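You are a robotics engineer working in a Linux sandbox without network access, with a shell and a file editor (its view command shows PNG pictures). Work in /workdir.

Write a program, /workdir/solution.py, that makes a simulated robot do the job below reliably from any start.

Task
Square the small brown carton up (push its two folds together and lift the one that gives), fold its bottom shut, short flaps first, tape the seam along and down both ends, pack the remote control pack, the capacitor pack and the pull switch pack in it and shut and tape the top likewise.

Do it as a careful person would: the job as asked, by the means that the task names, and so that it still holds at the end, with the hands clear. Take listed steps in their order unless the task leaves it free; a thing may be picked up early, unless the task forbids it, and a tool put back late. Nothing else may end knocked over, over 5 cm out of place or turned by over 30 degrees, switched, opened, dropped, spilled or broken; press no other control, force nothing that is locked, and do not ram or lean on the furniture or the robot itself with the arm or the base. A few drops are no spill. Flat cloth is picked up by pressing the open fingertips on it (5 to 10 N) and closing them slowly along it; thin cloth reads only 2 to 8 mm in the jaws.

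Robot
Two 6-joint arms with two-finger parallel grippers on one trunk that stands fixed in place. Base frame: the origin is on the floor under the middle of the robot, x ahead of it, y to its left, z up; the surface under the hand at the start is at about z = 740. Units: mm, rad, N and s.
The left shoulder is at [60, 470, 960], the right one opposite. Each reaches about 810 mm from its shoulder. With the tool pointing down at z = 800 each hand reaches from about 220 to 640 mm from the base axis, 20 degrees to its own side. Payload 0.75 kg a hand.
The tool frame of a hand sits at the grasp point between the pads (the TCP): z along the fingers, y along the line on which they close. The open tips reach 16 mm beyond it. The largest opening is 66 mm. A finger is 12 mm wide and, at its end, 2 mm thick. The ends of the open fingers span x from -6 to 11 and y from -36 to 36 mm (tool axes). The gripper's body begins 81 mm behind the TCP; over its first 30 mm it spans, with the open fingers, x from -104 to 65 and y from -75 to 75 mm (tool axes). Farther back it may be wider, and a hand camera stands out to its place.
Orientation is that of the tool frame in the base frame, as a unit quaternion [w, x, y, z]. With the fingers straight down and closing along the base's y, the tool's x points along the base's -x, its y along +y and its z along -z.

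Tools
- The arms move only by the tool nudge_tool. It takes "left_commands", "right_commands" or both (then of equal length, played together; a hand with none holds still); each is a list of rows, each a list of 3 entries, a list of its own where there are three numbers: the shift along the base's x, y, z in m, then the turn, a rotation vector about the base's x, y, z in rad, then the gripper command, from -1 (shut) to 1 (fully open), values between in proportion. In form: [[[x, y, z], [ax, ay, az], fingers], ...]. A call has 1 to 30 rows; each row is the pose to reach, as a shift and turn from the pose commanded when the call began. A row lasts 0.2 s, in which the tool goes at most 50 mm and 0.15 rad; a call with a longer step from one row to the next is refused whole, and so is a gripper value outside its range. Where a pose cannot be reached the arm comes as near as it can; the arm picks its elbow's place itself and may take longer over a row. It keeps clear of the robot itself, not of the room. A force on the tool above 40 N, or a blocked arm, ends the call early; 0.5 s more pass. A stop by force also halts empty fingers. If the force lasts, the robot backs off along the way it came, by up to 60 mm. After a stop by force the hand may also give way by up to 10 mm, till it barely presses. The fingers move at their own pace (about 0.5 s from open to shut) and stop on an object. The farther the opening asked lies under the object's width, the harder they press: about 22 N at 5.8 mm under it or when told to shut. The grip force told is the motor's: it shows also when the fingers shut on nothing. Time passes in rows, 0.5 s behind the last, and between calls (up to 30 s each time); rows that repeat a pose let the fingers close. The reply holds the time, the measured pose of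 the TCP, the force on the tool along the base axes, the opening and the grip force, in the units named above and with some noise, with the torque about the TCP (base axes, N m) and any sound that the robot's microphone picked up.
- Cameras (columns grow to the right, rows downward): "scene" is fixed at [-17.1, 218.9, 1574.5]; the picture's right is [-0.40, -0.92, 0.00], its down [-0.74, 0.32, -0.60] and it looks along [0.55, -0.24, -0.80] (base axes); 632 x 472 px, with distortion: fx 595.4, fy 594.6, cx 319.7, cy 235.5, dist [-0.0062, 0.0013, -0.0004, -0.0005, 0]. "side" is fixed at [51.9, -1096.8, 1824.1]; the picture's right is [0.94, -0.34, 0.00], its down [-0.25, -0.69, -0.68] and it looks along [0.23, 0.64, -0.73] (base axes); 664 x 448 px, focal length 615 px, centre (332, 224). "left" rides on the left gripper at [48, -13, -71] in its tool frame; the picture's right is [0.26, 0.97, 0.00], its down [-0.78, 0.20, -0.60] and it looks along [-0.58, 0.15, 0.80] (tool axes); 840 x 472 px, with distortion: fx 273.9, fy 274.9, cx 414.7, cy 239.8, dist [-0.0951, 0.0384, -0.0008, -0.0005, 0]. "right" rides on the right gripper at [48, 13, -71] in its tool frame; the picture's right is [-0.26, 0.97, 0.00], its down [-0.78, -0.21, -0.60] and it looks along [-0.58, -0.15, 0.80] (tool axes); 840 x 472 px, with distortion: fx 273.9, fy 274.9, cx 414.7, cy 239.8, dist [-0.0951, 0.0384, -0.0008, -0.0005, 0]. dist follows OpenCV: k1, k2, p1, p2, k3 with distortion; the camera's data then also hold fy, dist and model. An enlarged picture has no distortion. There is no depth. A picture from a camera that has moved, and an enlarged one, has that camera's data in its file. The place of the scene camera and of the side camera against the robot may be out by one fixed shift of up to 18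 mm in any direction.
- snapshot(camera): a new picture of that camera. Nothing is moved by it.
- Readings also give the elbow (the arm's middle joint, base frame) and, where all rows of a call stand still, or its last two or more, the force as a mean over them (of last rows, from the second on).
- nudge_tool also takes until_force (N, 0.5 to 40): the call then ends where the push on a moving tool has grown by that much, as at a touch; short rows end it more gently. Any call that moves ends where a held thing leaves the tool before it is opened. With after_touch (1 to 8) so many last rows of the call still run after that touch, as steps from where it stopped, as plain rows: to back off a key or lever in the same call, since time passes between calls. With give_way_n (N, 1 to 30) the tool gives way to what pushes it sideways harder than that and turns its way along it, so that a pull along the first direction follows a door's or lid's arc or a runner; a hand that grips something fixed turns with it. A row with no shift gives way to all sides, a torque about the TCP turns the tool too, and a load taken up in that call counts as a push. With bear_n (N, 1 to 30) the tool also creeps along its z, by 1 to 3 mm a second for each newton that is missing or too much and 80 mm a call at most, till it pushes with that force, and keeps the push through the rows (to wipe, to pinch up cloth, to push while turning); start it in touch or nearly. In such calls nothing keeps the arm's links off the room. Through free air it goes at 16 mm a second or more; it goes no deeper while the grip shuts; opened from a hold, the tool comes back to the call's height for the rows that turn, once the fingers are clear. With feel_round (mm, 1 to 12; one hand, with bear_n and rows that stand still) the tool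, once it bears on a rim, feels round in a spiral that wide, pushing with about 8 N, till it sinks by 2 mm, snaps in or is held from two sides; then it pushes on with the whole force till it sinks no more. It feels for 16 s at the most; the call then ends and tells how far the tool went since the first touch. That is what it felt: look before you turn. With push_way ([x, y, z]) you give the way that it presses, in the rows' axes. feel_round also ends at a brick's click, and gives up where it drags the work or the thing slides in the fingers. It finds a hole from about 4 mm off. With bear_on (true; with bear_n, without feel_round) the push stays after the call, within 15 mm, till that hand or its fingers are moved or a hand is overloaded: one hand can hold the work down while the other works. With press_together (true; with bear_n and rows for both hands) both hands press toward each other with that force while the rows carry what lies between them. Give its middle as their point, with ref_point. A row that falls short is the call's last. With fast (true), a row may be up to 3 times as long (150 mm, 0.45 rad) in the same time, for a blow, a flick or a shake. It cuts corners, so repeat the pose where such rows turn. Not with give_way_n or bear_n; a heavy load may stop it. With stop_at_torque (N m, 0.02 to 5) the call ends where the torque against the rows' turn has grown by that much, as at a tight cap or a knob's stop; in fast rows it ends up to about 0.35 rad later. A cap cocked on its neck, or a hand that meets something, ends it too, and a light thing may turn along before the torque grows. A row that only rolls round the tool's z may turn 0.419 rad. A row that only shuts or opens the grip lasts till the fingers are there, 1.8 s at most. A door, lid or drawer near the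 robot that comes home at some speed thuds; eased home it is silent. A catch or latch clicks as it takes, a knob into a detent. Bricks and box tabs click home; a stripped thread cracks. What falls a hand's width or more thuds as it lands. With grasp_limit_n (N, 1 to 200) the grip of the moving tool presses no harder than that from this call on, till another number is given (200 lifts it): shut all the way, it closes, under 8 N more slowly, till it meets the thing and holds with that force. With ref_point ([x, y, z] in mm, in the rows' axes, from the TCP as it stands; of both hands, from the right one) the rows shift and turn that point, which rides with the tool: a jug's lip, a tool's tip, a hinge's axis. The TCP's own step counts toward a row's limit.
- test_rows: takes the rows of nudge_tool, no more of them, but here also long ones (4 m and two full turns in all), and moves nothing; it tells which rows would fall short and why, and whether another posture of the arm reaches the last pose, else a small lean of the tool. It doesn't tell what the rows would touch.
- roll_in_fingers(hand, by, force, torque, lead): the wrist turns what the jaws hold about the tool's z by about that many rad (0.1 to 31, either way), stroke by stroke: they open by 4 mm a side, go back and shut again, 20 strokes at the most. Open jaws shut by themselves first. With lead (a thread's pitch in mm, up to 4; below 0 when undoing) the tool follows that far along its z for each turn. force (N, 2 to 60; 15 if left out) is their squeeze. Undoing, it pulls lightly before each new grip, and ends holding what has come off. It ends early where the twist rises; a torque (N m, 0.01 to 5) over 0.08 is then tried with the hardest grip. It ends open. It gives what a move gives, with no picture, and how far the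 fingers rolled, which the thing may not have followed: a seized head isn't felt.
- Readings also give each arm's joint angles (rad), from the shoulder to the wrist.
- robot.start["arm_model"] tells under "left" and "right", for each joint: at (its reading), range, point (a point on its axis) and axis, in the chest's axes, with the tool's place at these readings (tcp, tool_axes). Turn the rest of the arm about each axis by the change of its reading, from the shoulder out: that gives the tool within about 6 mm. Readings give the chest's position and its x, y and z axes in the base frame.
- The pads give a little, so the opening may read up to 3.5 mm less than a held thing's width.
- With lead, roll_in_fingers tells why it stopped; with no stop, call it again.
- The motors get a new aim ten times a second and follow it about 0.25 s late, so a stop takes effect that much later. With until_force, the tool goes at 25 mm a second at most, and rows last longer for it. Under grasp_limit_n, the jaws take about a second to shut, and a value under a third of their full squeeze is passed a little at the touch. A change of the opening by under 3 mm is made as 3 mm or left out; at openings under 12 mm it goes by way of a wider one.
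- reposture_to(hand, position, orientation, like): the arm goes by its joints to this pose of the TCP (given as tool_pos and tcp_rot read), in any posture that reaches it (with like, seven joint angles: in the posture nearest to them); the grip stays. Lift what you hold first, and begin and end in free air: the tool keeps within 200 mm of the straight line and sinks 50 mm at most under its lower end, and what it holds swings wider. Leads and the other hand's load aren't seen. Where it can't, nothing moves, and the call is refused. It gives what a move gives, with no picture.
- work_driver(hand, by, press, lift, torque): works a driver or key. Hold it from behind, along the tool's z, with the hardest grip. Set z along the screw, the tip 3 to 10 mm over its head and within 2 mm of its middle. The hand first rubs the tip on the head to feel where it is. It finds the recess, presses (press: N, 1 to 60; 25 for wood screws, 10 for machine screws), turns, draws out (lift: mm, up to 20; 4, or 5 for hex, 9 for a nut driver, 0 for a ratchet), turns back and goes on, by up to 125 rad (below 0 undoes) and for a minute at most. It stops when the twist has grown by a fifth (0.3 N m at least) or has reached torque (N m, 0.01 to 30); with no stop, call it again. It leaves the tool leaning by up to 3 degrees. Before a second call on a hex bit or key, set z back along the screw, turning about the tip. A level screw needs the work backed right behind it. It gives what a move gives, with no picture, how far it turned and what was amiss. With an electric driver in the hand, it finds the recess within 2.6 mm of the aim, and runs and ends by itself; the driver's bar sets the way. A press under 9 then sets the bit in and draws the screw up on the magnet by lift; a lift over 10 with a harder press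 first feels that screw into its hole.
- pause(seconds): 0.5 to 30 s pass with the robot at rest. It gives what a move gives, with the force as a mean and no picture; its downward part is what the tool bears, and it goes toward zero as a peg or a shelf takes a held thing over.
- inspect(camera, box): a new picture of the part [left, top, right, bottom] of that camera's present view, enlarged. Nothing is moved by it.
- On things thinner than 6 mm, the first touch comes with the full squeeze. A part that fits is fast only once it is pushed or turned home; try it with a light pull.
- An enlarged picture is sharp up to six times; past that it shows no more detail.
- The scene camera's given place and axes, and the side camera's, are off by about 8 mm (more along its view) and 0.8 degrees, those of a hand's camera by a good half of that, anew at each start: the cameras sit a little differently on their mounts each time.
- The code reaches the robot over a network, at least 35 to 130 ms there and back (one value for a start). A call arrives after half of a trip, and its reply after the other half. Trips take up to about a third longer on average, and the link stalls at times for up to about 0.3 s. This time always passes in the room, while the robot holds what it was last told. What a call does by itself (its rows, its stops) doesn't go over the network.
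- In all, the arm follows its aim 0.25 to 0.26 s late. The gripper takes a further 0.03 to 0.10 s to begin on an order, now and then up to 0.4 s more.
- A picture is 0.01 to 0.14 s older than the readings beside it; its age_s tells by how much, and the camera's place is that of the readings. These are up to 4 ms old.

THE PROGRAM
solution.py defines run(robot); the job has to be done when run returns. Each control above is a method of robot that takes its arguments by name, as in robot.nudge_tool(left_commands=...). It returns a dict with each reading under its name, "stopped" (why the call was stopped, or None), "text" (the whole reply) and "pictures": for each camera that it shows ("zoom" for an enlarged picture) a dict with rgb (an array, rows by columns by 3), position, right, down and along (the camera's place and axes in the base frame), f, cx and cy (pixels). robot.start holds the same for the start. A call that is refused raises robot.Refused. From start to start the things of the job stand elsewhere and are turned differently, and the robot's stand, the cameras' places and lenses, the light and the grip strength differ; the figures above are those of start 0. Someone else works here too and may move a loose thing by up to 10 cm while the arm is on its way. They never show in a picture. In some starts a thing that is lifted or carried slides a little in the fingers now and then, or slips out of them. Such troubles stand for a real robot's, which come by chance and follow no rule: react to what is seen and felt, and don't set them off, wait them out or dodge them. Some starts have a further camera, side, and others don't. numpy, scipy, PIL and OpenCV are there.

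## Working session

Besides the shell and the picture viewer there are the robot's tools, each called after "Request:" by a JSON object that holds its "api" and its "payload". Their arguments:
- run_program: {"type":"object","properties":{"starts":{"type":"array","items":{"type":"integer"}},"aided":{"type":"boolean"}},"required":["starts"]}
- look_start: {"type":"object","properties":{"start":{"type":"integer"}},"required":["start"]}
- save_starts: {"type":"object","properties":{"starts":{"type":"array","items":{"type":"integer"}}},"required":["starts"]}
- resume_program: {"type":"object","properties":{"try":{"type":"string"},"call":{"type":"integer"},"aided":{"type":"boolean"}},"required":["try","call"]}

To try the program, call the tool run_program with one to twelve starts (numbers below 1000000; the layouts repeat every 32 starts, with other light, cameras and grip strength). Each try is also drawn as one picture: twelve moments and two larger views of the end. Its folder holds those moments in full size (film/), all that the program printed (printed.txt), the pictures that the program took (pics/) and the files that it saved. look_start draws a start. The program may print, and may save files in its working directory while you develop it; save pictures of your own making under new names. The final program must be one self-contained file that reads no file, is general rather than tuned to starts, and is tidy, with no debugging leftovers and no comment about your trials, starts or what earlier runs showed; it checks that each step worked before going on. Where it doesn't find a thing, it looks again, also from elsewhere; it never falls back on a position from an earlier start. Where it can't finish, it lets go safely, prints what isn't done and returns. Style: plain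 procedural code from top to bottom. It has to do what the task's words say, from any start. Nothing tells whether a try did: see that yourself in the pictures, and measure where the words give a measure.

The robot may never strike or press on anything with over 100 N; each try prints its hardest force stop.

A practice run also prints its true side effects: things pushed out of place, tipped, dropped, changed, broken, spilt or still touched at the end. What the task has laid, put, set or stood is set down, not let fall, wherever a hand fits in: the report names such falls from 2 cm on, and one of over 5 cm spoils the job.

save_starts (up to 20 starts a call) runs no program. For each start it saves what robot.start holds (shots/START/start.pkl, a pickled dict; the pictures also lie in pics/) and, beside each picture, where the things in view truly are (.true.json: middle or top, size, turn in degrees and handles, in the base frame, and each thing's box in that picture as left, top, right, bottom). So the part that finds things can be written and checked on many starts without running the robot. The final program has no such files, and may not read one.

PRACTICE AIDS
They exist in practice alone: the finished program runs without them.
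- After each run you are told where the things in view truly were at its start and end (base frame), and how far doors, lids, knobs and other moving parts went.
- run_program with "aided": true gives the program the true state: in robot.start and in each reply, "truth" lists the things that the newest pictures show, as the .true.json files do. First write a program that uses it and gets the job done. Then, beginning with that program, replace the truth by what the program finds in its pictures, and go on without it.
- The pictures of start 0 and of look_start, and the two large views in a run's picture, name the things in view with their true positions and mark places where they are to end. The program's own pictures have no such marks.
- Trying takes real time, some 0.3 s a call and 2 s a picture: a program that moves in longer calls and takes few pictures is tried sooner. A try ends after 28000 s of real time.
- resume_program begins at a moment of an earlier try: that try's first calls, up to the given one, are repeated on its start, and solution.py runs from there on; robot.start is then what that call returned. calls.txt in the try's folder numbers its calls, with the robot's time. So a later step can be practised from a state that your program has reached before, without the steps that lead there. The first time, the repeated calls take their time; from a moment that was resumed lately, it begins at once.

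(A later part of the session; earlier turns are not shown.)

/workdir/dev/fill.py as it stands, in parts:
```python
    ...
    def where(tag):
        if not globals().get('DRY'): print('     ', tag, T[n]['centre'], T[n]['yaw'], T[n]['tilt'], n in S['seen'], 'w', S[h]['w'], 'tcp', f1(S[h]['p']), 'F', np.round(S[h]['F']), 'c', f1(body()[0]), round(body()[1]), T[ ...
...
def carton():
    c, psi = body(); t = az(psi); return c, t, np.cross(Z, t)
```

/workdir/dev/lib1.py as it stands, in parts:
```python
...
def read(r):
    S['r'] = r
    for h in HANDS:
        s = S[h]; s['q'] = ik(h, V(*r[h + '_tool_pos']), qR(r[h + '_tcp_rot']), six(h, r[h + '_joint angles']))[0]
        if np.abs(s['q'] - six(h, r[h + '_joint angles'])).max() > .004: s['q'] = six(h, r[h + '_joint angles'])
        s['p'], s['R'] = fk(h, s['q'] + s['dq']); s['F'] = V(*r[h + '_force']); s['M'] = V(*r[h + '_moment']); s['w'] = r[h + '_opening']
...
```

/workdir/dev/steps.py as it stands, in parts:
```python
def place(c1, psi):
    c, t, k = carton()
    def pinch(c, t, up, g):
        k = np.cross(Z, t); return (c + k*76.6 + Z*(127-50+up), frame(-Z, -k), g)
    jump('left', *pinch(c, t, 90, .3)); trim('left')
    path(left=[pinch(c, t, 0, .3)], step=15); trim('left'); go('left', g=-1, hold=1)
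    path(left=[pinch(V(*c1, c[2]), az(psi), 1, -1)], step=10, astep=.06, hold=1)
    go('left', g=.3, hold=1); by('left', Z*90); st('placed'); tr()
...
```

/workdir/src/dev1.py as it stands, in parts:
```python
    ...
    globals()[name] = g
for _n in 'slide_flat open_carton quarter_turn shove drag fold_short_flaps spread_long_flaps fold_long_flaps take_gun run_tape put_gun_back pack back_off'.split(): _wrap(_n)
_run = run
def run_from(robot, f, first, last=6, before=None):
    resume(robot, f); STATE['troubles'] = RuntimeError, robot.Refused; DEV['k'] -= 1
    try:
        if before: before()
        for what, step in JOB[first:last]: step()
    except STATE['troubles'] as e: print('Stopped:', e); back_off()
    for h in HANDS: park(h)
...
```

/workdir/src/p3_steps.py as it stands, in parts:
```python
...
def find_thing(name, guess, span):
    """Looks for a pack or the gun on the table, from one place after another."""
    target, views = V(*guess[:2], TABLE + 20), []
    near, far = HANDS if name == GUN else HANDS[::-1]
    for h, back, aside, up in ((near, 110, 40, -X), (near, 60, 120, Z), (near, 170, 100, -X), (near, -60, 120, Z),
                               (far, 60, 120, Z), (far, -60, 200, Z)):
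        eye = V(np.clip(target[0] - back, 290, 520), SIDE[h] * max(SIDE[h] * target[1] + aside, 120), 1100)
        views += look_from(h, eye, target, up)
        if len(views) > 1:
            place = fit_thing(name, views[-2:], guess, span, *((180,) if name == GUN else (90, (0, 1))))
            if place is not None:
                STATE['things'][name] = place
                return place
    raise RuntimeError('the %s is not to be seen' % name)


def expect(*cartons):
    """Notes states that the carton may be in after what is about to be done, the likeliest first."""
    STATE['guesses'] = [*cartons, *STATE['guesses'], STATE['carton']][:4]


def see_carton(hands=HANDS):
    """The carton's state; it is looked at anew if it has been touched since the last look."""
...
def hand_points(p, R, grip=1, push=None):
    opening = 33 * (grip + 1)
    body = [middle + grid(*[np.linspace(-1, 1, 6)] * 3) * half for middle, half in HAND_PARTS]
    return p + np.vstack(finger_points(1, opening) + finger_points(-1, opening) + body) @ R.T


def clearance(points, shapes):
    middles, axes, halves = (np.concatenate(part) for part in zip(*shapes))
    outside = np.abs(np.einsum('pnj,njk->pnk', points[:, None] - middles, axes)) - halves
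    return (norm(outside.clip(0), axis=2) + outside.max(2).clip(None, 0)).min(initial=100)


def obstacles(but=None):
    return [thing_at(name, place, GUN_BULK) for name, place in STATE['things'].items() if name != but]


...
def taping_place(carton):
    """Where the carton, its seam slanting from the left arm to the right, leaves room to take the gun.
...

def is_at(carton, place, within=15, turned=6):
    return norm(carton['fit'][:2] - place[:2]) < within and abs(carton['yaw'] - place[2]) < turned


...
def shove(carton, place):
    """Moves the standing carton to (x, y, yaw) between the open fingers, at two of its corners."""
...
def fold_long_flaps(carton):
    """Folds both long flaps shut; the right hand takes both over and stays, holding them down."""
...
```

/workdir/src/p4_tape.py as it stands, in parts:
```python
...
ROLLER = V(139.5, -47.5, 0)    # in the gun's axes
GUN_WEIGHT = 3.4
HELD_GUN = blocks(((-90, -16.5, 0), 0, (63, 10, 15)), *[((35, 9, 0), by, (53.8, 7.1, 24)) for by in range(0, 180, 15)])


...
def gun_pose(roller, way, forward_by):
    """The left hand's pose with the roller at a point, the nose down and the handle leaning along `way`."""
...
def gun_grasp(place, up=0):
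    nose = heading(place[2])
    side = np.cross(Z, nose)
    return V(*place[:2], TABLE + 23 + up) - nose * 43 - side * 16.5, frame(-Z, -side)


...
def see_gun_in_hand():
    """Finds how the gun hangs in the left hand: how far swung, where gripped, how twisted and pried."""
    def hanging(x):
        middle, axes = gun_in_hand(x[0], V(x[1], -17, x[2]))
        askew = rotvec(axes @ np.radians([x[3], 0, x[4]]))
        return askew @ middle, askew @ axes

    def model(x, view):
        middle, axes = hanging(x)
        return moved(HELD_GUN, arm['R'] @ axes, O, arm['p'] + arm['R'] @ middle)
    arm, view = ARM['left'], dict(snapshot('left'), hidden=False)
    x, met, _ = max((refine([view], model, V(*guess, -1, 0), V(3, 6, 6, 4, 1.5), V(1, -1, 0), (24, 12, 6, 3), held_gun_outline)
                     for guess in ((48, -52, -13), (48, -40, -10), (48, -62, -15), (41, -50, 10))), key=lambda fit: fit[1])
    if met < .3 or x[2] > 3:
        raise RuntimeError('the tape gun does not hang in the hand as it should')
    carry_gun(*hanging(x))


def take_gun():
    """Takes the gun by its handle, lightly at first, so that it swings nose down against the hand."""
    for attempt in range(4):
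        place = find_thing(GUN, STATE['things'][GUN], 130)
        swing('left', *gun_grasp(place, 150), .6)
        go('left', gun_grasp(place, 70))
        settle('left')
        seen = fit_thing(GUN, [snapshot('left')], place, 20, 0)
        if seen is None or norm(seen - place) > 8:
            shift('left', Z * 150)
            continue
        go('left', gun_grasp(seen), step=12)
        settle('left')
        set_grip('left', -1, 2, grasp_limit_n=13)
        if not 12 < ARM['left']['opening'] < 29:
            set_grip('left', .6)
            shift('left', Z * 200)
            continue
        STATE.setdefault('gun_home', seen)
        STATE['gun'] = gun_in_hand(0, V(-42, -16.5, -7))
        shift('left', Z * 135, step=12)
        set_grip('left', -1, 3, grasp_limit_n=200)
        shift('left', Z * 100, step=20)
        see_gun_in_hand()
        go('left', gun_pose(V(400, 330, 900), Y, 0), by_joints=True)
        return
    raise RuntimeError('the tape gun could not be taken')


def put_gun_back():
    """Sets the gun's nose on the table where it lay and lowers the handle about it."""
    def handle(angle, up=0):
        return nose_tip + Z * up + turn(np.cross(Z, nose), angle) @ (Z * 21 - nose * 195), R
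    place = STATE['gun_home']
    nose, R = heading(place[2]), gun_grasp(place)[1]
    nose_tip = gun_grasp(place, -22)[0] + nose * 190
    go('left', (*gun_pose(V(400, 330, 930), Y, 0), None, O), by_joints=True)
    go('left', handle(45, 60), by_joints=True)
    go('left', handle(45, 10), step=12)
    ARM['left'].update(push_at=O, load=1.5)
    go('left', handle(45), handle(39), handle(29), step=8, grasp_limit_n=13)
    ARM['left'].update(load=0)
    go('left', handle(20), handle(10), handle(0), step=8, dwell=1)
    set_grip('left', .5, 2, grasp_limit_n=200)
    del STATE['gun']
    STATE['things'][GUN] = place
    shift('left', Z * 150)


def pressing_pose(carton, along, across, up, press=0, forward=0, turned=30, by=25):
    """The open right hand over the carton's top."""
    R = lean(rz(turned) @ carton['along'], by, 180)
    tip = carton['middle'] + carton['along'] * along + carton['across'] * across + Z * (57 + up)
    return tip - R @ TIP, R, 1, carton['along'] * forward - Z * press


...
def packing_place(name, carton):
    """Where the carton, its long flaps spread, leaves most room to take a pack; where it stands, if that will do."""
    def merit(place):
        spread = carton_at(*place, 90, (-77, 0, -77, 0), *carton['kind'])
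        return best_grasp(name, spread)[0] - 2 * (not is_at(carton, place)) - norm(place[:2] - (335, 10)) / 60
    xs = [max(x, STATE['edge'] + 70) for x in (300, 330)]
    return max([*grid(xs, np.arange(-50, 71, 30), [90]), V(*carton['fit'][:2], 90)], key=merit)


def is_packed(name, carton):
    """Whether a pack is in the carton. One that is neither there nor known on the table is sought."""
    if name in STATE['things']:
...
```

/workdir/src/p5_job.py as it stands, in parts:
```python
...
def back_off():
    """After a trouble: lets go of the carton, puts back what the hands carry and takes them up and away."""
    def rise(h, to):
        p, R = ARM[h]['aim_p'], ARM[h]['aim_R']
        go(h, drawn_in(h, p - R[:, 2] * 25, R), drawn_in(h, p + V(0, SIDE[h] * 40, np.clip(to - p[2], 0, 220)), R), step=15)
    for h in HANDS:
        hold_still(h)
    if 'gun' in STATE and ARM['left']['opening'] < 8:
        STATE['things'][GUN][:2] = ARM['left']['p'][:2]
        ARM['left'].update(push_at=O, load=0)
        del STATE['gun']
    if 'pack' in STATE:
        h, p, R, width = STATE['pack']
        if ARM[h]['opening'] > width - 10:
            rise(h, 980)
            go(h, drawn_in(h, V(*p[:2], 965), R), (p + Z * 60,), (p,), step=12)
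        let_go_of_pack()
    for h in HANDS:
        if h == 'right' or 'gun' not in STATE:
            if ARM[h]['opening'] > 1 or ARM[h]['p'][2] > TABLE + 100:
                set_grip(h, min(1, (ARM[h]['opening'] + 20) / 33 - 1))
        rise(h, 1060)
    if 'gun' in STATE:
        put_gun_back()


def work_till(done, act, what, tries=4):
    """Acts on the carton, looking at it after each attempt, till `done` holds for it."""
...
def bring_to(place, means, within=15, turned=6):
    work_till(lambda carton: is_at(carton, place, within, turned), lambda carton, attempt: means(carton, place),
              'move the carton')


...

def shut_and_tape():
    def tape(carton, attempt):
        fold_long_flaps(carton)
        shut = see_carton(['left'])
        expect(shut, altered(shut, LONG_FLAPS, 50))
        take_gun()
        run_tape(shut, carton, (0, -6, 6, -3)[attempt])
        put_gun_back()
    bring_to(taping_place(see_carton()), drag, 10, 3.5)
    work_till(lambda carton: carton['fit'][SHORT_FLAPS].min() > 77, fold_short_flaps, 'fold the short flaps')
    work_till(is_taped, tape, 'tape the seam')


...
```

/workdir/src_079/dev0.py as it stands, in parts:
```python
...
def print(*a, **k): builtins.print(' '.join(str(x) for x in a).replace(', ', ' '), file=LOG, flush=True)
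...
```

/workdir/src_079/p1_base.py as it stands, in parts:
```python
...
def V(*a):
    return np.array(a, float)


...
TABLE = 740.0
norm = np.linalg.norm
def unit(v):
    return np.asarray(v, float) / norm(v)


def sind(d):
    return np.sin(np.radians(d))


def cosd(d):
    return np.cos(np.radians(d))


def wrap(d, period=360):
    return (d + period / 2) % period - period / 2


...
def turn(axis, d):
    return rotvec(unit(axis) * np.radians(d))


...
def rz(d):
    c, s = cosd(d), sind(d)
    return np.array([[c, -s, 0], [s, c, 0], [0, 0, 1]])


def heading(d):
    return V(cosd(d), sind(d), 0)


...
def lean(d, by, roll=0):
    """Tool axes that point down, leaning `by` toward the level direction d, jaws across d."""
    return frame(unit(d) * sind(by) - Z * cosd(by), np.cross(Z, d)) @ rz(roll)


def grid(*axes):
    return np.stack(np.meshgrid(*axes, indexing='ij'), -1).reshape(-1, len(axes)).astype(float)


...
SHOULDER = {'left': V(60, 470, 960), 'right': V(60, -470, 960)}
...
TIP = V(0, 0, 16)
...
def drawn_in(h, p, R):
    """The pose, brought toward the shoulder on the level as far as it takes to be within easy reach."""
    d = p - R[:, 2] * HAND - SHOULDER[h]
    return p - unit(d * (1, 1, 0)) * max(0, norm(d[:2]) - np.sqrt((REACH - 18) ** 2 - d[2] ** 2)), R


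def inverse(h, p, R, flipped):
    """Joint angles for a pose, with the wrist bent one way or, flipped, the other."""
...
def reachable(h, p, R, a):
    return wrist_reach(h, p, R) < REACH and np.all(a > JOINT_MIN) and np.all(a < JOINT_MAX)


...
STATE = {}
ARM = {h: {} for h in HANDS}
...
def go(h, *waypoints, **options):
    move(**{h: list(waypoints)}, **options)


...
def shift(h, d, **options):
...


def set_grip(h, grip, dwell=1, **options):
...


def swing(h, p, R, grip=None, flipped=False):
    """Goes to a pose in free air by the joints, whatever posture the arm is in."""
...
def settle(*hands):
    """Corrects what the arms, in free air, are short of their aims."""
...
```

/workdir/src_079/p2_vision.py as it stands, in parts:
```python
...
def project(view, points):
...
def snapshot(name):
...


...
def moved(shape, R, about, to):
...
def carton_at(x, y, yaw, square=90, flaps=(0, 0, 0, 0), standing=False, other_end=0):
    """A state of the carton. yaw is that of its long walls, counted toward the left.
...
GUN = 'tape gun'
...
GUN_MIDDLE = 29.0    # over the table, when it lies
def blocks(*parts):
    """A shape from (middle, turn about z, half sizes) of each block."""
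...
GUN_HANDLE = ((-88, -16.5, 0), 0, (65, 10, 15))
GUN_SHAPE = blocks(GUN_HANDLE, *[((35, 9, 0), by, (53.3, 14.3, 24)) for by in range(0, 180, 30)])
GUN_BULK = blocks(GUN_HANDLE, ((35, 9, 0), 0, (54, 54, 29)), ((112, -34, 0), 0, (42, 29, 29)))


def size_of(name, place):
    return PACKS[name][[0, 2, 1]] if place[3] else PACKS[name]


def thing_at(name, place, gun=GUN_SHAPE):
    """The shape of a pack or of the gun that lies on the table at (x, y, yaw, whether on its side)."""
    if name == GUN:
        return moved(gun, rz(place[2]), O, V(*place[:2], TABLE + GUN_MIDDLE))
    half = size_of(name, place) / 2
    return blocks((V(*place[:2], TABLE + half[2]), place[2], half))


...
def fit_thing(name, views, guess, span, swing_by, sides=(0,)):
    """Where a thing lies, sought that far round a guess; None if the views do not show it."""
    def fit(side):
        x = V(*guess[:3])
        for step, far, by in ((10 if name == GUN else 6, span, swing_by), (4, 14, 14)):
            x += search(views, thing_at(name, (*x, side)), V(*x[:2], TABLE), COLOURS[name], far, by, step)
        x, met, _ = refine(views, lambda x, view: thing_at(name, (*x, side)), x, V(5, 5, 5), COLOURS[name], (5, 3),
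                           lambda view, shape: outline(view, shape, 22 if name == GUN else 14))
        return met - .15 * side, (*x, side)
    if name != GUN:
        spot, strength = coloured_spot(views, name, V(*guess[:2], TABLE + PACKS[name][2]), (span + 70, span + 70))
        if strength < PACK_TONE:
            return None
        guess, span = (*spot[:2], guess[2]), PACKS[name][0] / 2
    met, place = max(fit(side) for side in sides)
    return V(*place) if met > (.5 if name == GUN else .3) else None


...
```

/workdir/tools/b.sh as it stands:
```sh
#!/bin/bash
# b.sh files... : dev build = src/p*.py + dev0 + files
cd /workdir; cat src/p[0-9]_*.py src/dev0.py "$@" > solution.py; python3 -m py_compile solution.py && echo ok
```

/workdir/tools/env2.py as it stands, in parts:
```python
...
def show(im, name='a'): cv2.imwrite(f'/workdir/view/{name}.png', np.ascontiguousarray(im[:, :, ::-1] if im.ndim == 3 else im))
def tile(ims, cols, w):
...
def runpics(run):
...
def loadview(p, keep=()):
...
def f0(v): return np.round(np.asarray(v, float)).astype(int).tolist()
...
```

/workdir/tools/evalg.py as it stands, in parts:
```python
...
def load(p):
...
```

```bash
cd /workdir; python3 - <<'E'
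s=open('src/p3_steps.py').read()
a=s.index("    def merit(place):\n        return min(clearance(hand, [carton_at(*place, 90, (45"); b=s.index('def is_at(')
s=s[:a]+'''    def merit(place):
        shape = carton_at(*place, 90, (45, 90, 45, 90), *carton['kind'])['shape']
        return min(clearance(hand, [shape]), 18) + place[1] / 4
    hand = np.vstack([hand_points(*gun_grasp(STATE['things'][GUN], up)) for up in (0, 40, 80)])
    x, y, yaw = (354, 0, 42) if carton['kind'][1] else (333, 20, 41)
    return max((V(max(x - d / 3, STATE['edge'] + 95), y - d, yaw - d / 8) for d in range(0, 36, 5)), key=merit)


'''+s[b:]
open('src/p3_steps.py','w').write(s)
s=open('src/p4_tape.py').read()
s=s.replace("forward=0, turned=30, by=25)","forward=0, turned=38, by=25)")
open('src/p4_tape.py','w').write(s)
E
cat tools/env2.py; cat > /tmp/v.py <<'E'
exec(open('/workdir/tools/env2.py').read())
ims=[]
for run, lo, hi in (('079_start2', 446, 459), ('077_start6', 366, 420)):
    P=[p for p in runpics(run) if lo<=p['n']<=hi and p['tag'] is None and 'file' in p]
    print(run, [(p['n'], p['cam']) for p in P], P[0]['T']['red tape gun'])
    for p in P[:2]: ims.append(cv2.resize(loadview(p)['rgb'], None, fx=.7, fy=.7))
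cv2.imwrite('view/e.png', np.vstack([np.hstack(ims[:2]), np.hstack(ims[2:4])])[..., ::-1])
E
python3 /tmp/v.py
```

```text
import os, sys, pickle, glob, json
os.chdir('/workdir')
for _f in sorted(glob.glob('/workdir/src/p[0-9]_*.py')): exec(compile(open(_f).read(), _f, 'exec'))
np.set_printoptions(precision=2, suppress=True, linewidth=200)
def short(n): return n.replace('small brown carton', 'c').replace(' flap', '')
def shot(s):
    d = pickle.load(open(f'/workdir/shots/{s}/start.pkl', 'rb')); T = {}
    for f in glob.glob(f'/workdir/shots/{s}/pics/*.true.json'):
        for t in json.load(open(f))['things']: T[short(t['name'])] = t
    return d, T
def show(im, name='a'): cv2.imwrite(f'/workdir/view/{name}.png', np.ascontiguousarray(im[:, :, ::-1] if im.ndim == 3 else im))
def tile(ims, cols, w):
    ims = [cv2.resize(i if i.ndim == 3 else np.dstack([i]*3), (w, int(w*ims[0].shape[0]/ims[0].shape[1])), interpolation=cv2.INTER_AREA) for i in ims]
    ims += [ims[0]*0]*(-len(ims) % cols)
    return np.vstack([np.hstack(ims[i:i+cols]) for i in range(0, len(ims), cols)])
class Fake:
    def __init__(s, d): s.start = d
def setarms(d):
    STATE.clear(); STATE.update(heard='')
    for arm in ARM.values():
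        arm.clear(); arm.update(offset=np.zeros(6), holds=[], grip=1.0, push_at=O, load=0.0, load_at=O)
    take_readings(d)
    for h in HANDS: set_aim(h, ARM[h]['read'])
def draw(view, shape, pieces=None, edges=None, k=1, gamma=1):
    im = (255*(view['rgb']/255.)**gamma).astype(np.uint8); im[view['hidden']] = im[view['hidden']]//2 + np.uint8([0,0,70])
    im = cv2.resize(im, None, fx=k, fy=k, interpolation=cv2.INTER_CUBIC)
    if shape is not None:
        if pieces is None: pieces = outline(view, shape)
        a, b, n = piece_pixels(view, shape, pieces); q = lambda p: tuple(int(v) for v in np.clip((p*k+(k-1)/2)*16, -1e5, 1e5))
        for s, e, o in zip(a, b, pieces[2]): cv2.line(im, q(s), q(s*.3+e*.7), (0,0,255) if o else (0,200,0), 1, cv2.LINE_AA, 4)
        if edges:
            for p in edges['pixel']: cv2.circle(im, q(p), 24, (255,0,255), -1, cv2.LINE_AA, 4)
    return im
def runpics(run):
    P = pickle.load(open(f'/workdir/runs/{run}/pics.pkl', 'rb')); F = [f for f in sorted(glob.glob(f'/workdir/runs/{run}/pics/*.png'), key=lambda f: int(os.path.basename(f).split('_')[0])) if not os.path.basename(f).startswith('000_')]
    for p, f in zip(P, F): p['file'] = f
    return P
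def loadview(p, keep=()):
    for h in HANDS:
        k = {a: ARM[h][a] for a in keep if a in ARM[h]}; ARM[h].update(p['arms'][h]); ARM[h].update(k)
        ARM[h]['p'], ARM[h]['R'] = tool(h, ARM[h]['read'] + ARM[h]['offset'])
    return view_of(p['cam'], dict(p['meta'], rgb=cv2.imread(p['file'])[:, :, ::-1].copy()))
def flat_truth(T):
    if 'c left wall' in T and 'c right wall' in T:
        a, b = V(*T['c left wall']['centre']), V(*T['c right wall']['centre'])
        return V(*((a+b)/2)[:2], np.degrees(np.arctan2(*(a-b)[1::-1])))
    y = T['c inside']['yaw']; return V(*(V(*T['c left wall']['centre']) + heading(y)*110)[:2], y+180)
DEV = {}
_d = open('/workdir/src/dev1.py').read(); exec(_d[:_d.index('_survey = survey')])
def looks(run):
    """groups of carton pictures: (views' records, truth, guesses)"""
    out = []
    for p in runpics(run):
        if p['tag'] != 'carton': continue
        if out and p['n'] - out[-1][-1]['n'] <= 3 and p['cam'] != out[-1][-1]['cam'] and len(out[-1]) < 2: out[-1].append(p)
        else: out.append([p])
    return out
def truth_of(g): return true_carton(g[-1]['T'], gauge=g[-1]['gauge'] if g[-1]['gauge'] is not None else O)
def views_of(g):
    STATE.update(g[-1]['state']); return [loadview(p) for p in g]
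def f0(v): return np.round(np.asarray(v, float)).astype(int).tolist()
def f1(v): return np.round(np.asarray(v, float), 1).tolist()
079_start2 [(448, 'left'), (450, 'left'), (452, 'left'), (454, 'left'), (456, 'right'), (458, 'right')] {'name': 'red tape gun', 'centre': [223.0, 202.0, 767.0], 'size': [307.0, 125.0, 58.0], 'yaw': 84.0, 'tilt': 176, 'foot_top_z': [726.0, 808.0], 'handles': [[196.0, 111.0, 761.0]]}
077_start6 [(381, 'left'), (383, 'right'), (398, 'left'), (400, 'left'), (402, 'left'), (404, 'left'), (406, 'right'), (408, 'right'), (420, 'left')] {'name': 'red tape gun', 'centre': [285.0, 238.0, 767.0], 'size': [307.0, 125.0, 58.0], 'yaw': 62.0, 'tilt': 176, 'foot_top_z': [727.0, 808.0], 'handles': [[226.0, 164.0, 761.0]]}
```

View /workdir/view/e.png

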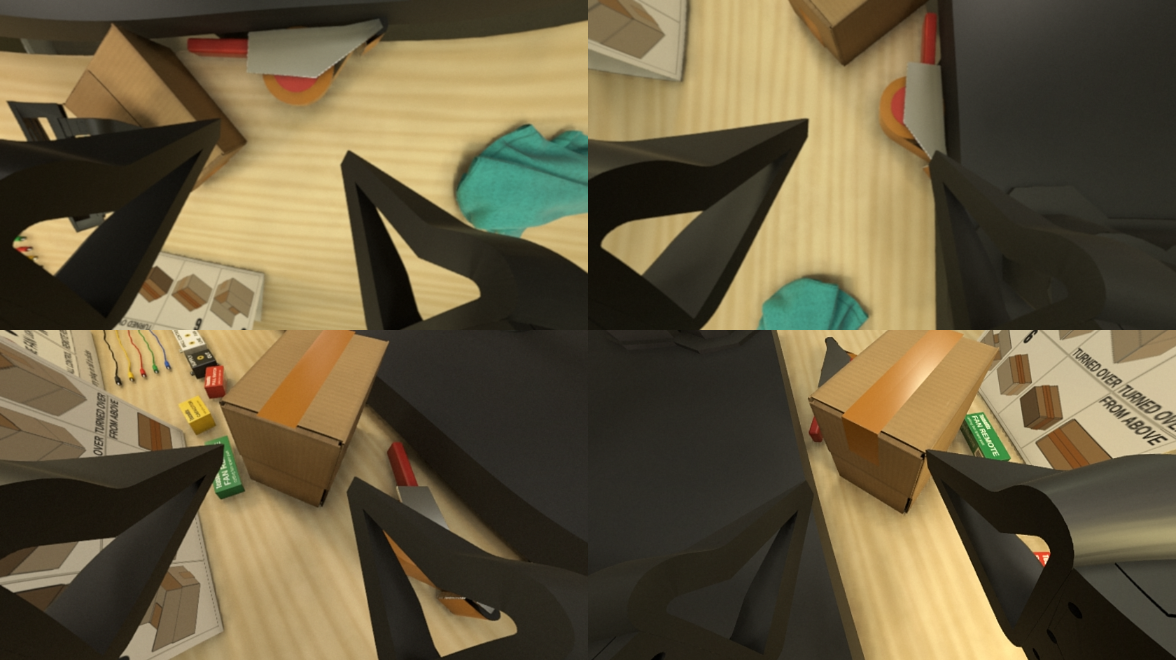

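```bash
cd /workdir; for r in runs/07[0-9]_*; do grep -H "left the tool" $r/log.txt | while read l; do n=$(echo $l | sed -E 's/.*STOP ([0-9]+).*/\1/'); echo "$(echo $l | cut -c6-16) $(echo $l | sed -E 's/.*(row [0-9]+).*/\1/')"; grep -E "^($((n-1))|$n) " $r/trace.txt | sed -E 's/ c\[.*//' | cut -c1-90; done; done; ls -d runs/07[0179]_* | wc -l
```

```text
077_start19 row 6
358 733 take_gun+24 l[414 299 1093] F[5 -4 -1] w22
359 735 run_tape+21 l[278 215 1167] F[0 0 0] w0
077_start19 row 6
077_start25 row 5
333 660 pack+21 r[575 -235 769] F[-5 -2 2] w51
334 663 pack+27 r[573 -235 825] F[0 0 0] w34
077_start25 runs/077_start25/log.txt: STOP 335 stopped (right hand): the held thing left the tool; the commanded pose is now the measured one
334 663 pack+27 r[573 -235 825] F[0 0 0] w34
335 664 pack+27 l[327 264 1045] F[-1 0 0] w66
077_start25 row 5
077_start6/ row 5
365 744 put_gun_back+7 l[413 299 1121] F[5 -3 -1] w23
366 746 put_gun_back+8 l[413 306 1091] F[1 0 1] w0
077_start6/ row 5
079_start2/ row 6
419 800 take_gun+24 l[413 298 1092] F[5 -4 -3] w22
420 802 run_tape+25 l[288 222 1160] F[0 0 0] w0
079_start2/ row 6
25bash: runs/077_start19: value too great for base (error token is "077_start19")
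bash: runs/077_start25: value too great for base (error token is "077_start25")
bash: runs/077_start6: value too great for base (error token is "077_start6")
bash: runs/079_start2: value too great for base (error token is "079_start2")
```

```bash
cd /workdir; cat > /tmp/v.py <<'E'
exec(open('/workdir/tools/env2.py').read())
ims=[]
for run, ns in (('079_start2', (448, 452)), ('077_start6', (398, 400))):
    for p in runpics(run):
        if p['n'] in ns:
            STATE.update(p['state']); v=loadview(p); t=p['T']['red tape gun']; c=V(*t['centre'])+p['gauge']*(1,1,0); n=heading(t['yaw']); s=-np.cross(Z,n)
            g=grid(np.arange(90,-90,-.667), np.arange(-180,180,.667)); pts=c+g[:,1:]*n+g[:,:1]*s+Z*27
            px=project(v,pts).reshape(270,540,2).astype(np.float32); im=cv2.remap(v['rgb'],px,None,cv2.INTER_LINEAR)
            for x in range(-150,151,50): im[::3,int((x+180)*1.5)]=(0,0,255)
            for y in range(-50,51,50): im[int((90-y)*1.5),::3]=(0,0,255)
            ims.append(im)
show(tile(ims,2,540),'e')
E
python3 /tmp/v.py
```

```text
(no output)
```

View /workdir/view/e.png

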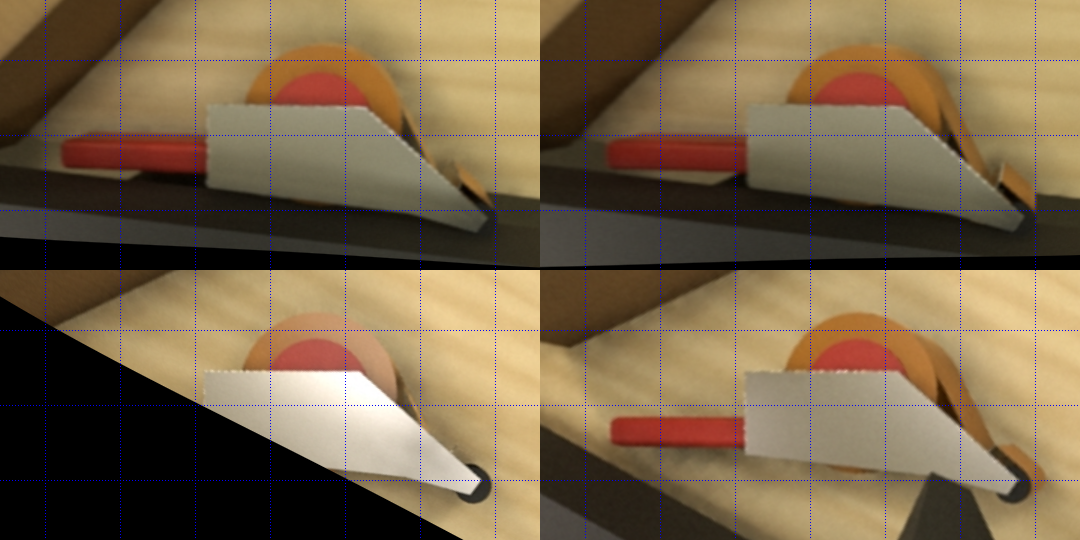

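```bash
cd /workdir; python3 - <<'E'
def sub(f, *pairs):
    s = open(f).read()
    for a, b in pairs:
        assert s.count(a) == 1, (f, a, s.count(a))
        s = s.replace(a, b)
    open(f, 'w').write(s)
sub('src/p2_vision.py',
("""GUN_SHAPE = blocks(GUN_HANDLE, *[((35, 9, 0), by, (53.3, 14.3, 24)) for by in range(0, 180, 30)])
GUN_BULK = blocks(GUN_HANDLE, ((35, 9, 0), 0, (54, 54, 29)), ((112, -34, 0), 0, (42, 29, 29)))
""", """GUN_BULK = blocks(GUN_HANDLE, ((35, 9, 0), 0, (54, 54, 29)), ((112, -34, 0), 0, (42, 29, 29)))
# What shows red of it when it lies on its side plate, as it should, and when that plate is on top.
GUN_REDS = (blocks(GUN_HANDLE, *[((35, 9, 0), by, (53.3, 14.3, 24)) for by in range(0, 180, 30)]),
            blocks(((-99, -16.5, 8), 0, (54, 10, 15)), ((35, 34, 0), 0, (36, 12, 24)),
                   *[(V(35, 9, 0) + heading(by) * 42, by, (11.3, 14.3, 24)) for by in range(30, 151, 30)]))
"""),
('''def thing_at(name, place, gun=GUN_SHAPE):
    """The shape of a pack or of the gun that lies on the table at (x, y, yaw, whether on its side)."""
    if name == GUN:
        return moved(gun, rz(place[2]), O, V(*place[:2], TABLE + GUN_MIDDLE))
''', '''def thing_at(name, place, whole=False):
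    """The shape of a pack or of the gun that lies on the table at (x, y, yaw, whether it is rolled over)."""
    if name == GUN:
        return moved(GUN_BULK if whole else GUN_REDS[int(place[3])], rz(place[2]) @ turn(X, 180 * place[3]), O,
                     V(*place[:2], TABLE + GUN_MIDDLE))
'''))
sub('src/p3_steps.py',
("fit_thing(name, views[-2:], guess, span, *((180,) if name == GUN else (90, (0, 1))))", "fit_thing(name, views[-2:], guess, span, 180 if name == GUN else 90, (0, 1))"),
("thing_at(name, place, GUN_BULK)", "thing_at(name, place, True)"))
sub('src/p4_tape.py',
("""    arm, view = ARM['left'], dict(snapshot('left'), hidden=False)
    x, met, _ = max((refine([view], model, V(*guess, -1, 0), V(3, 6, 6, 4, 1.5), V(1, -1, 0), (24, 12, 6, 3), held_gun_outline)
                     for guess in ((48, -52, -13), (48, -40, -10), (48, -62, -15), (41, -50, 10))), key=lambda fit: fit[1])
""", """
    def fit(guess):
        return refine([view], model, V(*guess, 0), V(3, 6, 6, 4, 1.5), V(1, -1, 0), (24, 12, 6, 3), held_gun_outline)
    arm, view = ARM['left'], dict(snapshot('left'), hidden=False)
    guesses = (48, -52, -13, -1), (48, -40, -10, -1), (48, -62, -15, -1), (41, -50, 10, -1), (48, -50, -12, -8)
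    x, met, _ = max(map(fit, guesses), key=lambda result: result[1])
"""),
("""    go('left', (*gun_pose(V(400, 330, 930), Y, 0), None, O), by_joints=True)
""", """    arm, beside = ARM['left'], gun_pose(V(400, 330, 930), Y, 0)
    roller = arm['aim_p'] + arm['aim_R'] @ arm['push_at']
    if roller[1] < 290:
        clear = STATE['carton']['middle'][2] + 145
        go('left', (*drawn_in('left', arm['aim_p'] + Z * max(0, clear - roller[2]), arm['aim_R']), None, O), step=15)
        go('left', gun_pose(V(370, 280, max(clear, 930)), Y, 0), by_joints=True)
    go('left', (*beside, None, O), by_joints=True)
"""),
("""def pressing_pose(""", '''def gun_is_home():
    """Whether the gun lies where it belongs; one that has slipped from the hand is sought."""
    if STATE.get('gun_astray'):
        place, home = find_thing(GUN, STATE['things'][GUN], 220), STATE['gun_home']
        STATE['gun_astray'] = place[3] or norm(place[:2] - home[:2]) > 35 or abs(wrap(place[2] - home[2])) > 18
    return not STATE.get('gun_astray')


def handle_end(place, behind, roll, by, aside=0, raised=0, up=0):
    """A grasp across the handle, `behind` the gun's middle, with the handle raised about the nose by an angle.

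    The hand leans `by` toward the nose and `aside` across it.
    """
    nose, length = heading(place[2]), behind + 150
    point = V(*place[:2], TABLE + 21 + up) + nose * 150 + np.cross(Z, nose) * 16.5 * (2 * place[3] - 1)
    point = point + length * (Z * sind(raised) - nose * cosd(raised)) - Z * 17 * sind(raised)
    return point, turn(nose, aside) @ lean(nose, by, roll)


def fetch_gun(carton):
    """Raises a gun that lies amiss by its handle's end, lightly gripped so that it hangs, and lays it down at home."""
    def within_reach(p, R):
        return reachable('left', p, R, inverse('left', p, R, False))

    def merit(grasp):
        p, R = handle_end(place, *grasp)
        if not (within_reach(p, R) and within_reach(*handle_end(home, grasp[0], grasp[1] + 180 * place[3], 0))):
            return -np.inf
        room = min(clearance(hand_points(p - R[:, 2] * back, R, .3), others) for back in (0, 40, 80))
        return min(room, 14) - (abs(grasp[0] - 115) + abs(grasp[2]) + 2 * abs(grasp[3])) / 12

    def arc(where, roll, angles, up=0):
        outward = unit((V(*where[:2], 0) - SHOULDER['left']) * (1, 1, 0)) @ heading(where[2])
        return [drawn_in('left', *handle_end(where, behind, roll, a * outward / 3, 0, a, up)) for a in angles]
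    place, home = STATE['things'][GUN], STATE['gun_home']
    others = obstacles(GUN) + [carton['shape'], STAND]
    grasp = behind, roll, _, _ = max(grid((90, 115, 135), (0, 180), (-30, -15, 0, 15), (-28, -14, 0, 14, 28)), key=merit)
    if merit(grasp) < -8:
        raise RuntimeError('the tape gun lies out of reach')
    p, R = handle_end(place, *grasp)
    swing('left', *drawn_in('left', p + Z * 170 - R[:, 2] * 70, R), .3)
    go('left', (p - R[:, 2] * 60,))
    settle('left')
    go('left', (p,), step=12)
    settle('left')
    set_grip('left', -1, 2, grasp_limit_n=13)
    expect()
    if not 12 < ARM['left']['opening'] < 34:
        raise RuntimeError('the fingers missed the tape gun')
    ARM['left'].update(load=GUN_WEIGHT / 2, load_at=O)
    go('left', (p + Z * 25,), *arc(place, roll, range(15, 91, 15)), step=15)
    ARM['left'].update(load=GUN_WEIGHT)
    go('left', *arc(place, roll, [90], 45), step=15, grasp_limit_n=200)
    roll += 180 * place[3]
    go('left', *arc(home, roll, [90], 45), by_joints=True, step=20)
    go('left', *arc(home, roll, [90], 15), grasp_limit_n=13, dwell=2)
    ARM['left'].update(load=0)
    STATE['things'][GUN] = home.copy()
    go('left', *arc(home, roll, range(90, -1, -10)), step=12, dwell=1)
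    set_grip('left', .3, 2, grasp_limit_n=200)
    shift('left', Z * 150)


def pressing_pose('''),
("    STATE['things'][GUN] = place\n", "    STATE['things'][GUN] = place.copy()\n"),
("GUN_WEIGHT = 3.4\n", "GUN_WEIGHT = 3.4\nSTAND = blocks(((-26, 0, 735), 0, (200, 600, 98)))\n"),
("""        place = find_thing(GUN, STATE['things'][GUN], 130)
""", """        place = find_thing(GUN, STATE['things'][GUN], 130)
        if place[3]:
            STATE['gun_astray'] = True
            break
"""))
sub('src/p5_job.py',
("""        STATE['things'][GUN][:2] = ARM['left']['p'][:2]
""", """        STATE['things'][GUN], STATE['gun_astray'] = V(*ARM['left']['p'][:2], 0, 0), True
"""),
("""    def tape(carton, attempt):
        fold_long_flaps(carton)
""", """    def tape(carton, attempt):
        tidy_gun()
        carton = see_carton()
        if not is_at(carton, place, 14, 5):
            shove(carton, place)
            carton = see_carton()
        fold_long_flaps(carton)
"""),
("""    bring_to(taping_place(see_carton()), drag, 10, 3.5)
""", """    place = taping_place(see_carton())
    bring_to(place, drag, 10, 3.5)
"""),
("(0, -6, 6, -3)[attempt]", "(0, -6, 6)[attempt % 3]"),
("""    work_till(is_taped, tape, 'tape the seam')
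""", """    work_till(is_taped, tape, 'tape the seam', 6)
    tidy_gun()
"""),
("""def shut_and_tape():""", """def tidy_gun():
    work_till(lambda carton: gun_is_home(), lambda carton, attempt: fetch_gun(carton), 'put the tape gun back')


def shut_and_tape():"""))
sub('src/dev1.py', ("put_gun_back pack back_off'", "put_gun_back fetch_gun pack back_off'"))
E
cat > /tmp/v.py <<'E'
exec(open('/workdir/tools/env2.py').read())
import time
_refine = refine
def refine(*a, **k):
    r = _refine(*a, **k); print('     ', f0(r[0]), round(r[1], 2), end=''); return r
for run, lo, hi in (('079_start2', 446, 459), ('077_start6', 396, 409), ('079_start2', 404, 408), ('079_start17', 140, 144), ('079_start25', 137, 141), ('079_start0', 158, 165)):
    P=[p for p in runpics(run) if lo<=p['n']<=hi and p['tag'] is None and 'file' in p]
    if not P: continue
    t=P[0]['T']['red tape gun']; print(run, t['centre'], t['yaw'], P[0]['gauge'])
    for i in range(1, len(P)):
        STATE.update(P[i]['state']); vs=[loadview(p) for p in P[i-1:i+1]]; t0=time.time()
        r=fit_thing(GUN, vs, V(300, 240, 0, 0), 220, 180, (0,1)); print('  ->', r, round(time.time()-t0,1))
E
python3 /tmp/v.py
```

```text
079_start2 [223.0, 202.0, 767.0] 84.0 [-0.35 -0.09  0.87]
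      [291, 146, -78] 0.08      [221, 202, 84] 0.65  -> [221.25 202.47  84.14   1.  ] 1.8
      [243, 137, -107] 0.14      [221, 204, 84] 0.7  -> [221.37 203.52  84.13   1.  ] 1.9
      [230, 124, -112] 0.15      [221, 203, 84] 0.7  -> [220.85 203.31  84.39   1.  ] 1.9
      [212, 215, 75] 0.19      [221, 204, 85] 0.63  -> None 1.9
      [274, 231, 51] 0.23      [221, 221, 85] 0.58  -> None 1.8
077_start6 [285.0, 238.0, 767.0] 62.0 [0. 0. 0.]
      [359, 327, 62] 0.17      [284, 237, 62] 0.48  -> None 1.9
      [356, 316, 61] 0.13      [284, 237, 62] 0.5  -> None 1.9
      [364, 312, 59] 0.16      [284, 236, 62] 0.43  -> None 1.9
      [334, 181, -94] 0.11      [282, 237, 60] 0.34  -> None 1.8
      [347, 177, -91] 0.15      [286, 237, 74] 0.3  -> None 1.7
079_start2 [406.0, 278.0, 769.0] 25.0 [-0.35 -0.09  0.87]
      [406, 279, 26] 0.78      [390, 225, -143] 0.25  -> [405.62 278.66  26.02   0.  ] 1.8
079_start17 [421.0, 384.0, 769.0] 14.0 [1.47 1.38 0.83]
      [425, 389, 16] 0.71      [424, 392, 39] 0.25  -> [424.5  389.18  15.66   0.  ] 1.7
079_start25 [418.0, 355.0, 769.0] 10.0 [ 0.07 -0.92 -0.81]
      [424, 351, 10] 0.83      [386, 318, -152] 0.12  -> [424.15 351.45  10.     0.  ] 1.8
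079_start0 [422.0, 311.0, 769.0] 9.0 [ 2.3  -1.28  0.03]
      [425, 309, 9] 0.81      [392, 275, -157] 0.17  -> [425.37 309.45   9.21   0.  ] 1.9
```

```bash
cd /workdir; python3 - <<'E'
s=open('src/p2_vision.py').read()
s=s.replace("return met - .15 * side, (*x, side)","return met - .15 * side * (name != GUN), (*x, side)").replace("met > (.5 if name == GUN else .3)","met > (.42 if name == GUN else .3)")
open('src/p2_vision.py','w').write(s)
E
cat > src/x3.py <<'E'
def main(robot):
    global bring_to
    bring_to = lambda *a: None
    run_from(robot, '079_start2/24.pkl', 5, 6, lambda: (expect(), back_off()))
E
tools/b.sh src/dev1.py src/x3.py
```

```text
ok
```

Request:
{"api": "resume_program", "payload": {"try": "079_start2", "call": 422, "aided": true}}

```text
start 2: the program ran to its end; ended at 1274 s after 439 calls; force stops 0; side effects: none; picture: runs/082_start2/film.png
truly, at the start (base frame, mm): remote control pack middle [560.0, -170.0, 755.0], turned -112.0 degrees; small brown carton inside top [349.0, 31.0, 818.0], turned -92.0 degrees; capacitor pack middle [584.0, -300.0, 759.0], turned -99.0 degrees; pull switch pack middle [496.0, -300.0, 757.0], turned -83.0 degrees; small brown carton left bottom flap middle [310.0, 68.0, 748.0], turned to 0.0 degrees (shut 90.0, open 0.0); small brown carton left wall middle [395.0, 64.0, 748.0], turned to 2.0 degrees (shut 90.0, open 0.0); small brown carton front bottom flap middle [304.0, 33.0, 742.0], turned to 0.0 degrees (shut 90.0, open 0.0); small brown carton left top flap middle [480.0, 61.0, 748.0], turned to 0.0 degrees (shut 90.0, open 0.0); small brown carton front top flap middle [482.0, 26.0, 742.0], turned to 0.0 degrees (shut 90.0, open 0.0); small brown carton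 back bottom flap middle [298.0, -117.0, 751.0], turned to 0.0 degrees (shut 90.0, open 0.0); small brown carton back wall middle [387.0, -120.0, 751.0], turned to 178.0 degrees (shut 90.0, open 0.0); small brown carton right wall middle [385.0, -156.0, 744.0], turned to 2.0 degrees (shut 90.0, open 0.0); small brown carton right bottom flap middle [300.0, -152.0, 744.0], turned to -0.0 degrees (shut 90.0, open 0.0); small brown carton right top flap middle [470.0, -159.0, 744.0], turned to -0.0 degrees (shut 90.0, open 0.0); small brown carton back top flap middle [475.0, -124.0, 751.0], turned to 0.0 degrees (shut 90.0, open 0.0); red tape gun middle [404.0, 278.0, 769.0], turned 25.0 degrees
truly, at the end (base frame, mm): small brown carton middle [364.0, -53.0, 792.0], turned -142.0 degrees; remote control pack middle [359.0, -4.0, 762.0], turned -145.0 degrees; small brown carton inside top [317.0, 8.0, 748.0], turned -142.0 degrees; capacitor pack middle [341.0, 67.0, 766.0], turned -140.0 degrees; pull switch pack middle [269.0, 20.0, 764.0], turned -144.0 degrees; red tape gun middle [222.0, 200.0, 767.0], turned 84.0 degrees; small brown carton back top flap middle [283.0, 49.0, 873.0], turned to 37.9 degrees (shut 90.0, open 0.0); small brown carton front top flap middle [350.0, -35.0, 874.0], turned to 36.5 degrees (shut 90.0, open 0.0); small brown carton left top flap middle [375.0, 52.0, 841.0], turned to 86.6 degrees (shut 90.0, open 0.0); small brown carton left wall middle [405.0, 76.0, 792.0], turned to 89.1 degrees (shut 90.0, open 0.0); small brown carton right top flap middle [258.0, -37.0, 841.0], turned to 86.7 degrees (shut 90.0, open 0.0); small brown carton back wall middle [269.0, 68.0, 792.0], turned to 90.9 degrees (shut 90.0, open 0.0);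 small brown carton right wall middle [228.0, -60.0, 792.0], turned to 89.1 degrees (shut 90.0, open 0.0); small brown carton left bottom flap middle [375.0, 52.0, 745.0], turned to 89.7 degrees (shut 90.0, open 0.0); small brown carton back bottom flap middle [292.0, 38.0, 742.0], turned to 90.0 degrees (shut 90.0, open 0.0); small brown carton right bottom flap middle [258.0, -37.0, 745.0], turned to 89.7 degrees (shut 90.0, open 0.0)
truly, parts that move: small brown carton left bottom flap turns from 90 (shut) to 0 (open) degrees: 0 at the start, -0.2 to 141.2 on the way, 89.7 at the end; small brown carton left wall turns from 90 (shut) to 0 (open) degrees: 2 at the start, 2 to 135 on the way, 89.1 at the end; small brown carton front bottom flap turns from 90 (shut) to 0 (open) degrees: 0 at the start, 0 to 90.4 on the way, 90 at the end; small brown carton left top flap turns from 90 (shut) to 0 (open) degrees: 0 at the start, -5.4 to 134.5 on the way, 86.6 at the end; small brown carton front top flap turns from 90 (shut) to 0 (open) degrees: 0 at the start, -134.1 to 90.4 on the way, 36.5 at the end; small brown carton back bottom flap turns from 90 (shut) to 0 (open) degrees: 0 at the start, 0 to 90.4 on the way, 90 at the end; small brown carton back wall turns from 90 (shut) to 0 (open) degrees: 178 at the start, 45 to 178 on the way, 90.9 at the end; small brown carton right wall turns from 90 (shut) to 0 (open) degrees: 2 at the start, 2 to 135 on the way, 89.1 at the end
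```

```bash
cd /workdir; head -12 runs/082_start2/log.txt | cut -c1-150; cat > /tmp/v.py <<'E'
exec(open('/workdir/tools/env2.py').read())
a,s,d=pickle.load(open(sorted(glob.glob('runs/082_start2/*.pkl'))[1],'rb')); STATE.update(s)
place, home, carton = STATE['things'][GUN], STATE['gun_home'], STATE['carton']; print(place, home, carton['fit'])
for g in grid((90,115),(0,180),(-30,0),(-28,0,14,28,40)):
    p,R=handle_end(place,*g); a=inverse('left',p,R,False); b=inverse('left',*handle_end(home,g[0],g[1]+180,0),False)
    print(g, f0(np.degrees(a)), reachable('left',p,R,a), f0(np.degrees(b[5])), [round(min(clearance(hand_points(p - R[:, 2] * back, R, .3), [o]) for back in (0,40,80))) for o in (carton['shape'], STAND)])
E
python3 /tmp/v.py
```

```text
24 back_off call 422 t 804
    carton [315 8 39 90 37 86 37 85] m0.94
25 fetch_gun call 437 t 823
While trying to put the tape gun back: the tape gun lies out of reach
26 back_off call 437 t 823
    carton [315 8 39 90 37 86 37 85] m0.91
27 fetch_gun call 451 t 838
While trying to put the tape gun back: the tape gun lies out of reach
28 back_off call 451 t 838
    carton [315 8 39 90 37 86 37 85] m0.91
29 fetch_gun call 465 t 852
While trying to put the tape gun back: the tape gun lies out of reach
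[220.46 200.83  84.07   1.  ] [403.54 277.51  25.22   0.  ] [314.95   8.42  38.97  90.03  36.79  85.83  37.32  84.96]
[ 90.   0. -30. -28.] [-76, 26, 140, 153, 27, 57] True 112 [48, -65]
[ 90.   0. -30.   0.] [-61, 24, 133, -96, 17, -52] True 112 [35, -35]
[ 90.   0. -30.  14.] [-55, 27, 127, -73, 31, -77] True 112 [24, -26]
[ 90.   0. -30.  28.] [-50, 33, 120, -65, 45, -87] True 112 [18, -18]
[ 90.   0. -30.  40.] [-46, 38, 114, -62, 57, -92] True 112 [9, -9]
[ 90.   0.   0. -28.] [-83, 29, 121, 52, 36, 149] True 112 [39, -53]
[90.  0.  0.  0.] [-69, 28, 113, 0, 38, -153] True 112 [8, -36]
[90.  0.  0. 14.] [-63, 32, 107, -16, 49, -136] True 112 [-1, -23]
[90.  0.  0. 28.] [-58, 38, 100, -25, 62, -127] True 112 [-2, -13]
[90.  0.  0. 40.] [-55, 44, 94, -30, 74, -122] True 112 [-2, -10]
[ 90. 180. -30. -28.] [-76, 26, 140, 153, 27, -123] True -68 [51, -63]
[ 90. 180. -30.   0.] [-61, 24, 133, -96, 17, 128] True -68 [21, -35]
[ 90. 180. -30.  14.] [-55, 27, 127, -73, 31, 103] True -68 [8, -26]
[ 90. 180. -30.  28.] [-50, 33, 120, -65, 45, 93] True -68 [-1, -16]
[ 90. 180. -30.  40.] [-46, 38, 114, -62, 57, 88] True -68 [-2, -11]
[ 90. 180.   0. -28.] [-83, 29, 121, 52, 36, -31] True -68 [18, -54]
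[ 90. 180.   0.   0.] [-69, 28, 113, 0, 38, 27] True -68 [-2, -36]
[ 90. 180.   0.  14.] [-63, 32, 107, -16, 49, 44] True -68 [-2, -23]
[ 90. 180.   0.  28.] [-58, 38, 100, -25, 62, 53] True -68 [-2, -13]
[ 90. 180.   0.  40.] [-55, 44, 94, -30, 74, 58] True -68 [-2, -9]
[115.   0. -30. -28.] [-77, 27, 135, 147, 24, 62] True 109 [30, -67]
[115.   0. -30.   0.] [-63, 26, 128, -90, 16, -61] True 109 [17, -37]
[115.   0. -30.  14.] [-57, 29, 122, -70, 30, -82] True 109 [7, -29]
[115.   0. -30.  28.] [-52, 34, 116, -64, 45, -91] True 109 [0, -20]
[115.   0. -30.  40.] [-49, 40, 110, -63, 57, -96] True 109 [-2, -12]
[115.   0.   0. -28.] [-84, 31, 115, 48, 38, 152] True 109 [21, -56]
[115.   0.   0.   0.] [-71, 31, 108, 0, 41, -155] True 109 [-1, -36]
[115.   0.   0.  14.] [-65, 35, 102, -15, 52, -139] True 109 [-2, -23]
[115.   0.   0.  28.] [-60, 40, 95, -25, 64, -129] True 109 [-2, -13]
[115.   0.   0.  40.] [-57, 46, 88, -31, 76, -125] True 109 [-2, -13]
[115. 180. -30. -28.] [-77, 27, 135, 147, 24, -118] True -71 [33, -63]
[115. 180. -30.   0.] [-63, 26, 128, -90, 16, 119] True -71 [3, -37]
[115. 180. -30.  14.] [-57, 29, 122, -70, 30, 98] True -71 [-1, -29]
[115. 180. -30.  28.] [-52, 34, 116, -64, 45, 89] True -71 [-2, -19]
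[115. 180. -30.  40.] [-49, 40, 110, -63, 57, 84] True -71 [-2, -13]
[115. 180.   0. -28.] [-84, 31, 115, 48, 38, -28] True -71 [14, -57]
[115. 180.   0.   0.] [-71, 31, 108, 0, 41, 25] True -71 [-1, -36]
[115. 180.   0.  14.] [-65, 35, 102, -15, 52, 41] True -71 [-2, -23]
[115. 180.   0.  28.] [-60, 40, 95, -25, 64, 51] True -71 [-2, -13]
[115. 180.   0.  40.] [-57, 46, 88, -31, 76, 55] True -71 [-2, -12]
```

```bash
cd /workdir; cat > tools/sub.py <<'E'
def sub(f, *pairs):
    s = open('/workdir/' + f).read()
    for a, b in pairs:
        assert s.count(a) == 1, (f, a, s.count(a))
        s = s.replace(a, b)
    open('/workdir/' + f, 'w').write(s)
def between(f, a, b, new):
    s = open('/workdir/' + f).read(); i = s.index(a); j = s.index(b, i)
    open('/workdir/' + f, 'w').write(s[:i] + new + s[j:])
E
python3 - <<'E'
exec(open('/workdir/tools/sub.py').read())
sub('src/p4_tape.py',
("""    if merit(grasp) < -8:
        raise RuntimeError('the tape gun lies out of reach')
""", """    if merit(grasp) < 2:
        slide_gun(place)
        return
"""),
("""def fetch_gun(carton):""", '''def slide_gun(place):
    """Slides the gun out into the open under a fingertip."""
    way = np.r_[np.clip((320, 340) - place[:2], -80, 80), 0]
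    R = lean(X, np.interp(place[0], (350, 600), (0, 25)))
    p = V(*place[:2], TABLE + 56) + heading(place[2]) * 20 - R @ TIP
    swing('left', *drawn_in('left', p + Z * 150, R), -1)
    go('left', (p + Z * 15,))
    settle('left')
    expect()
    go('left', (p,), (p, None, None, -Z * 10), step=5, dwell=1)
    go('left', (p + way, None, None, unit(way) * 4 - Z * 10), step=10, dwell=1)
    shift('left', Z * 150)


def fetch_gun(carton):'''))
sub('src/p5_job.py', ("'put the tape gun back')", "'put the tape gun back', 5)"))
E
cat > src/x3.py <<'E'
def main(robot):
    run_from(robot, '079_start2/24.pkl', 6, 6, lambda: (expect(), back_off(), tidy_gun()))
E
tools/b.sh src/dev1.py src/x3.py
```

```text
ok
```

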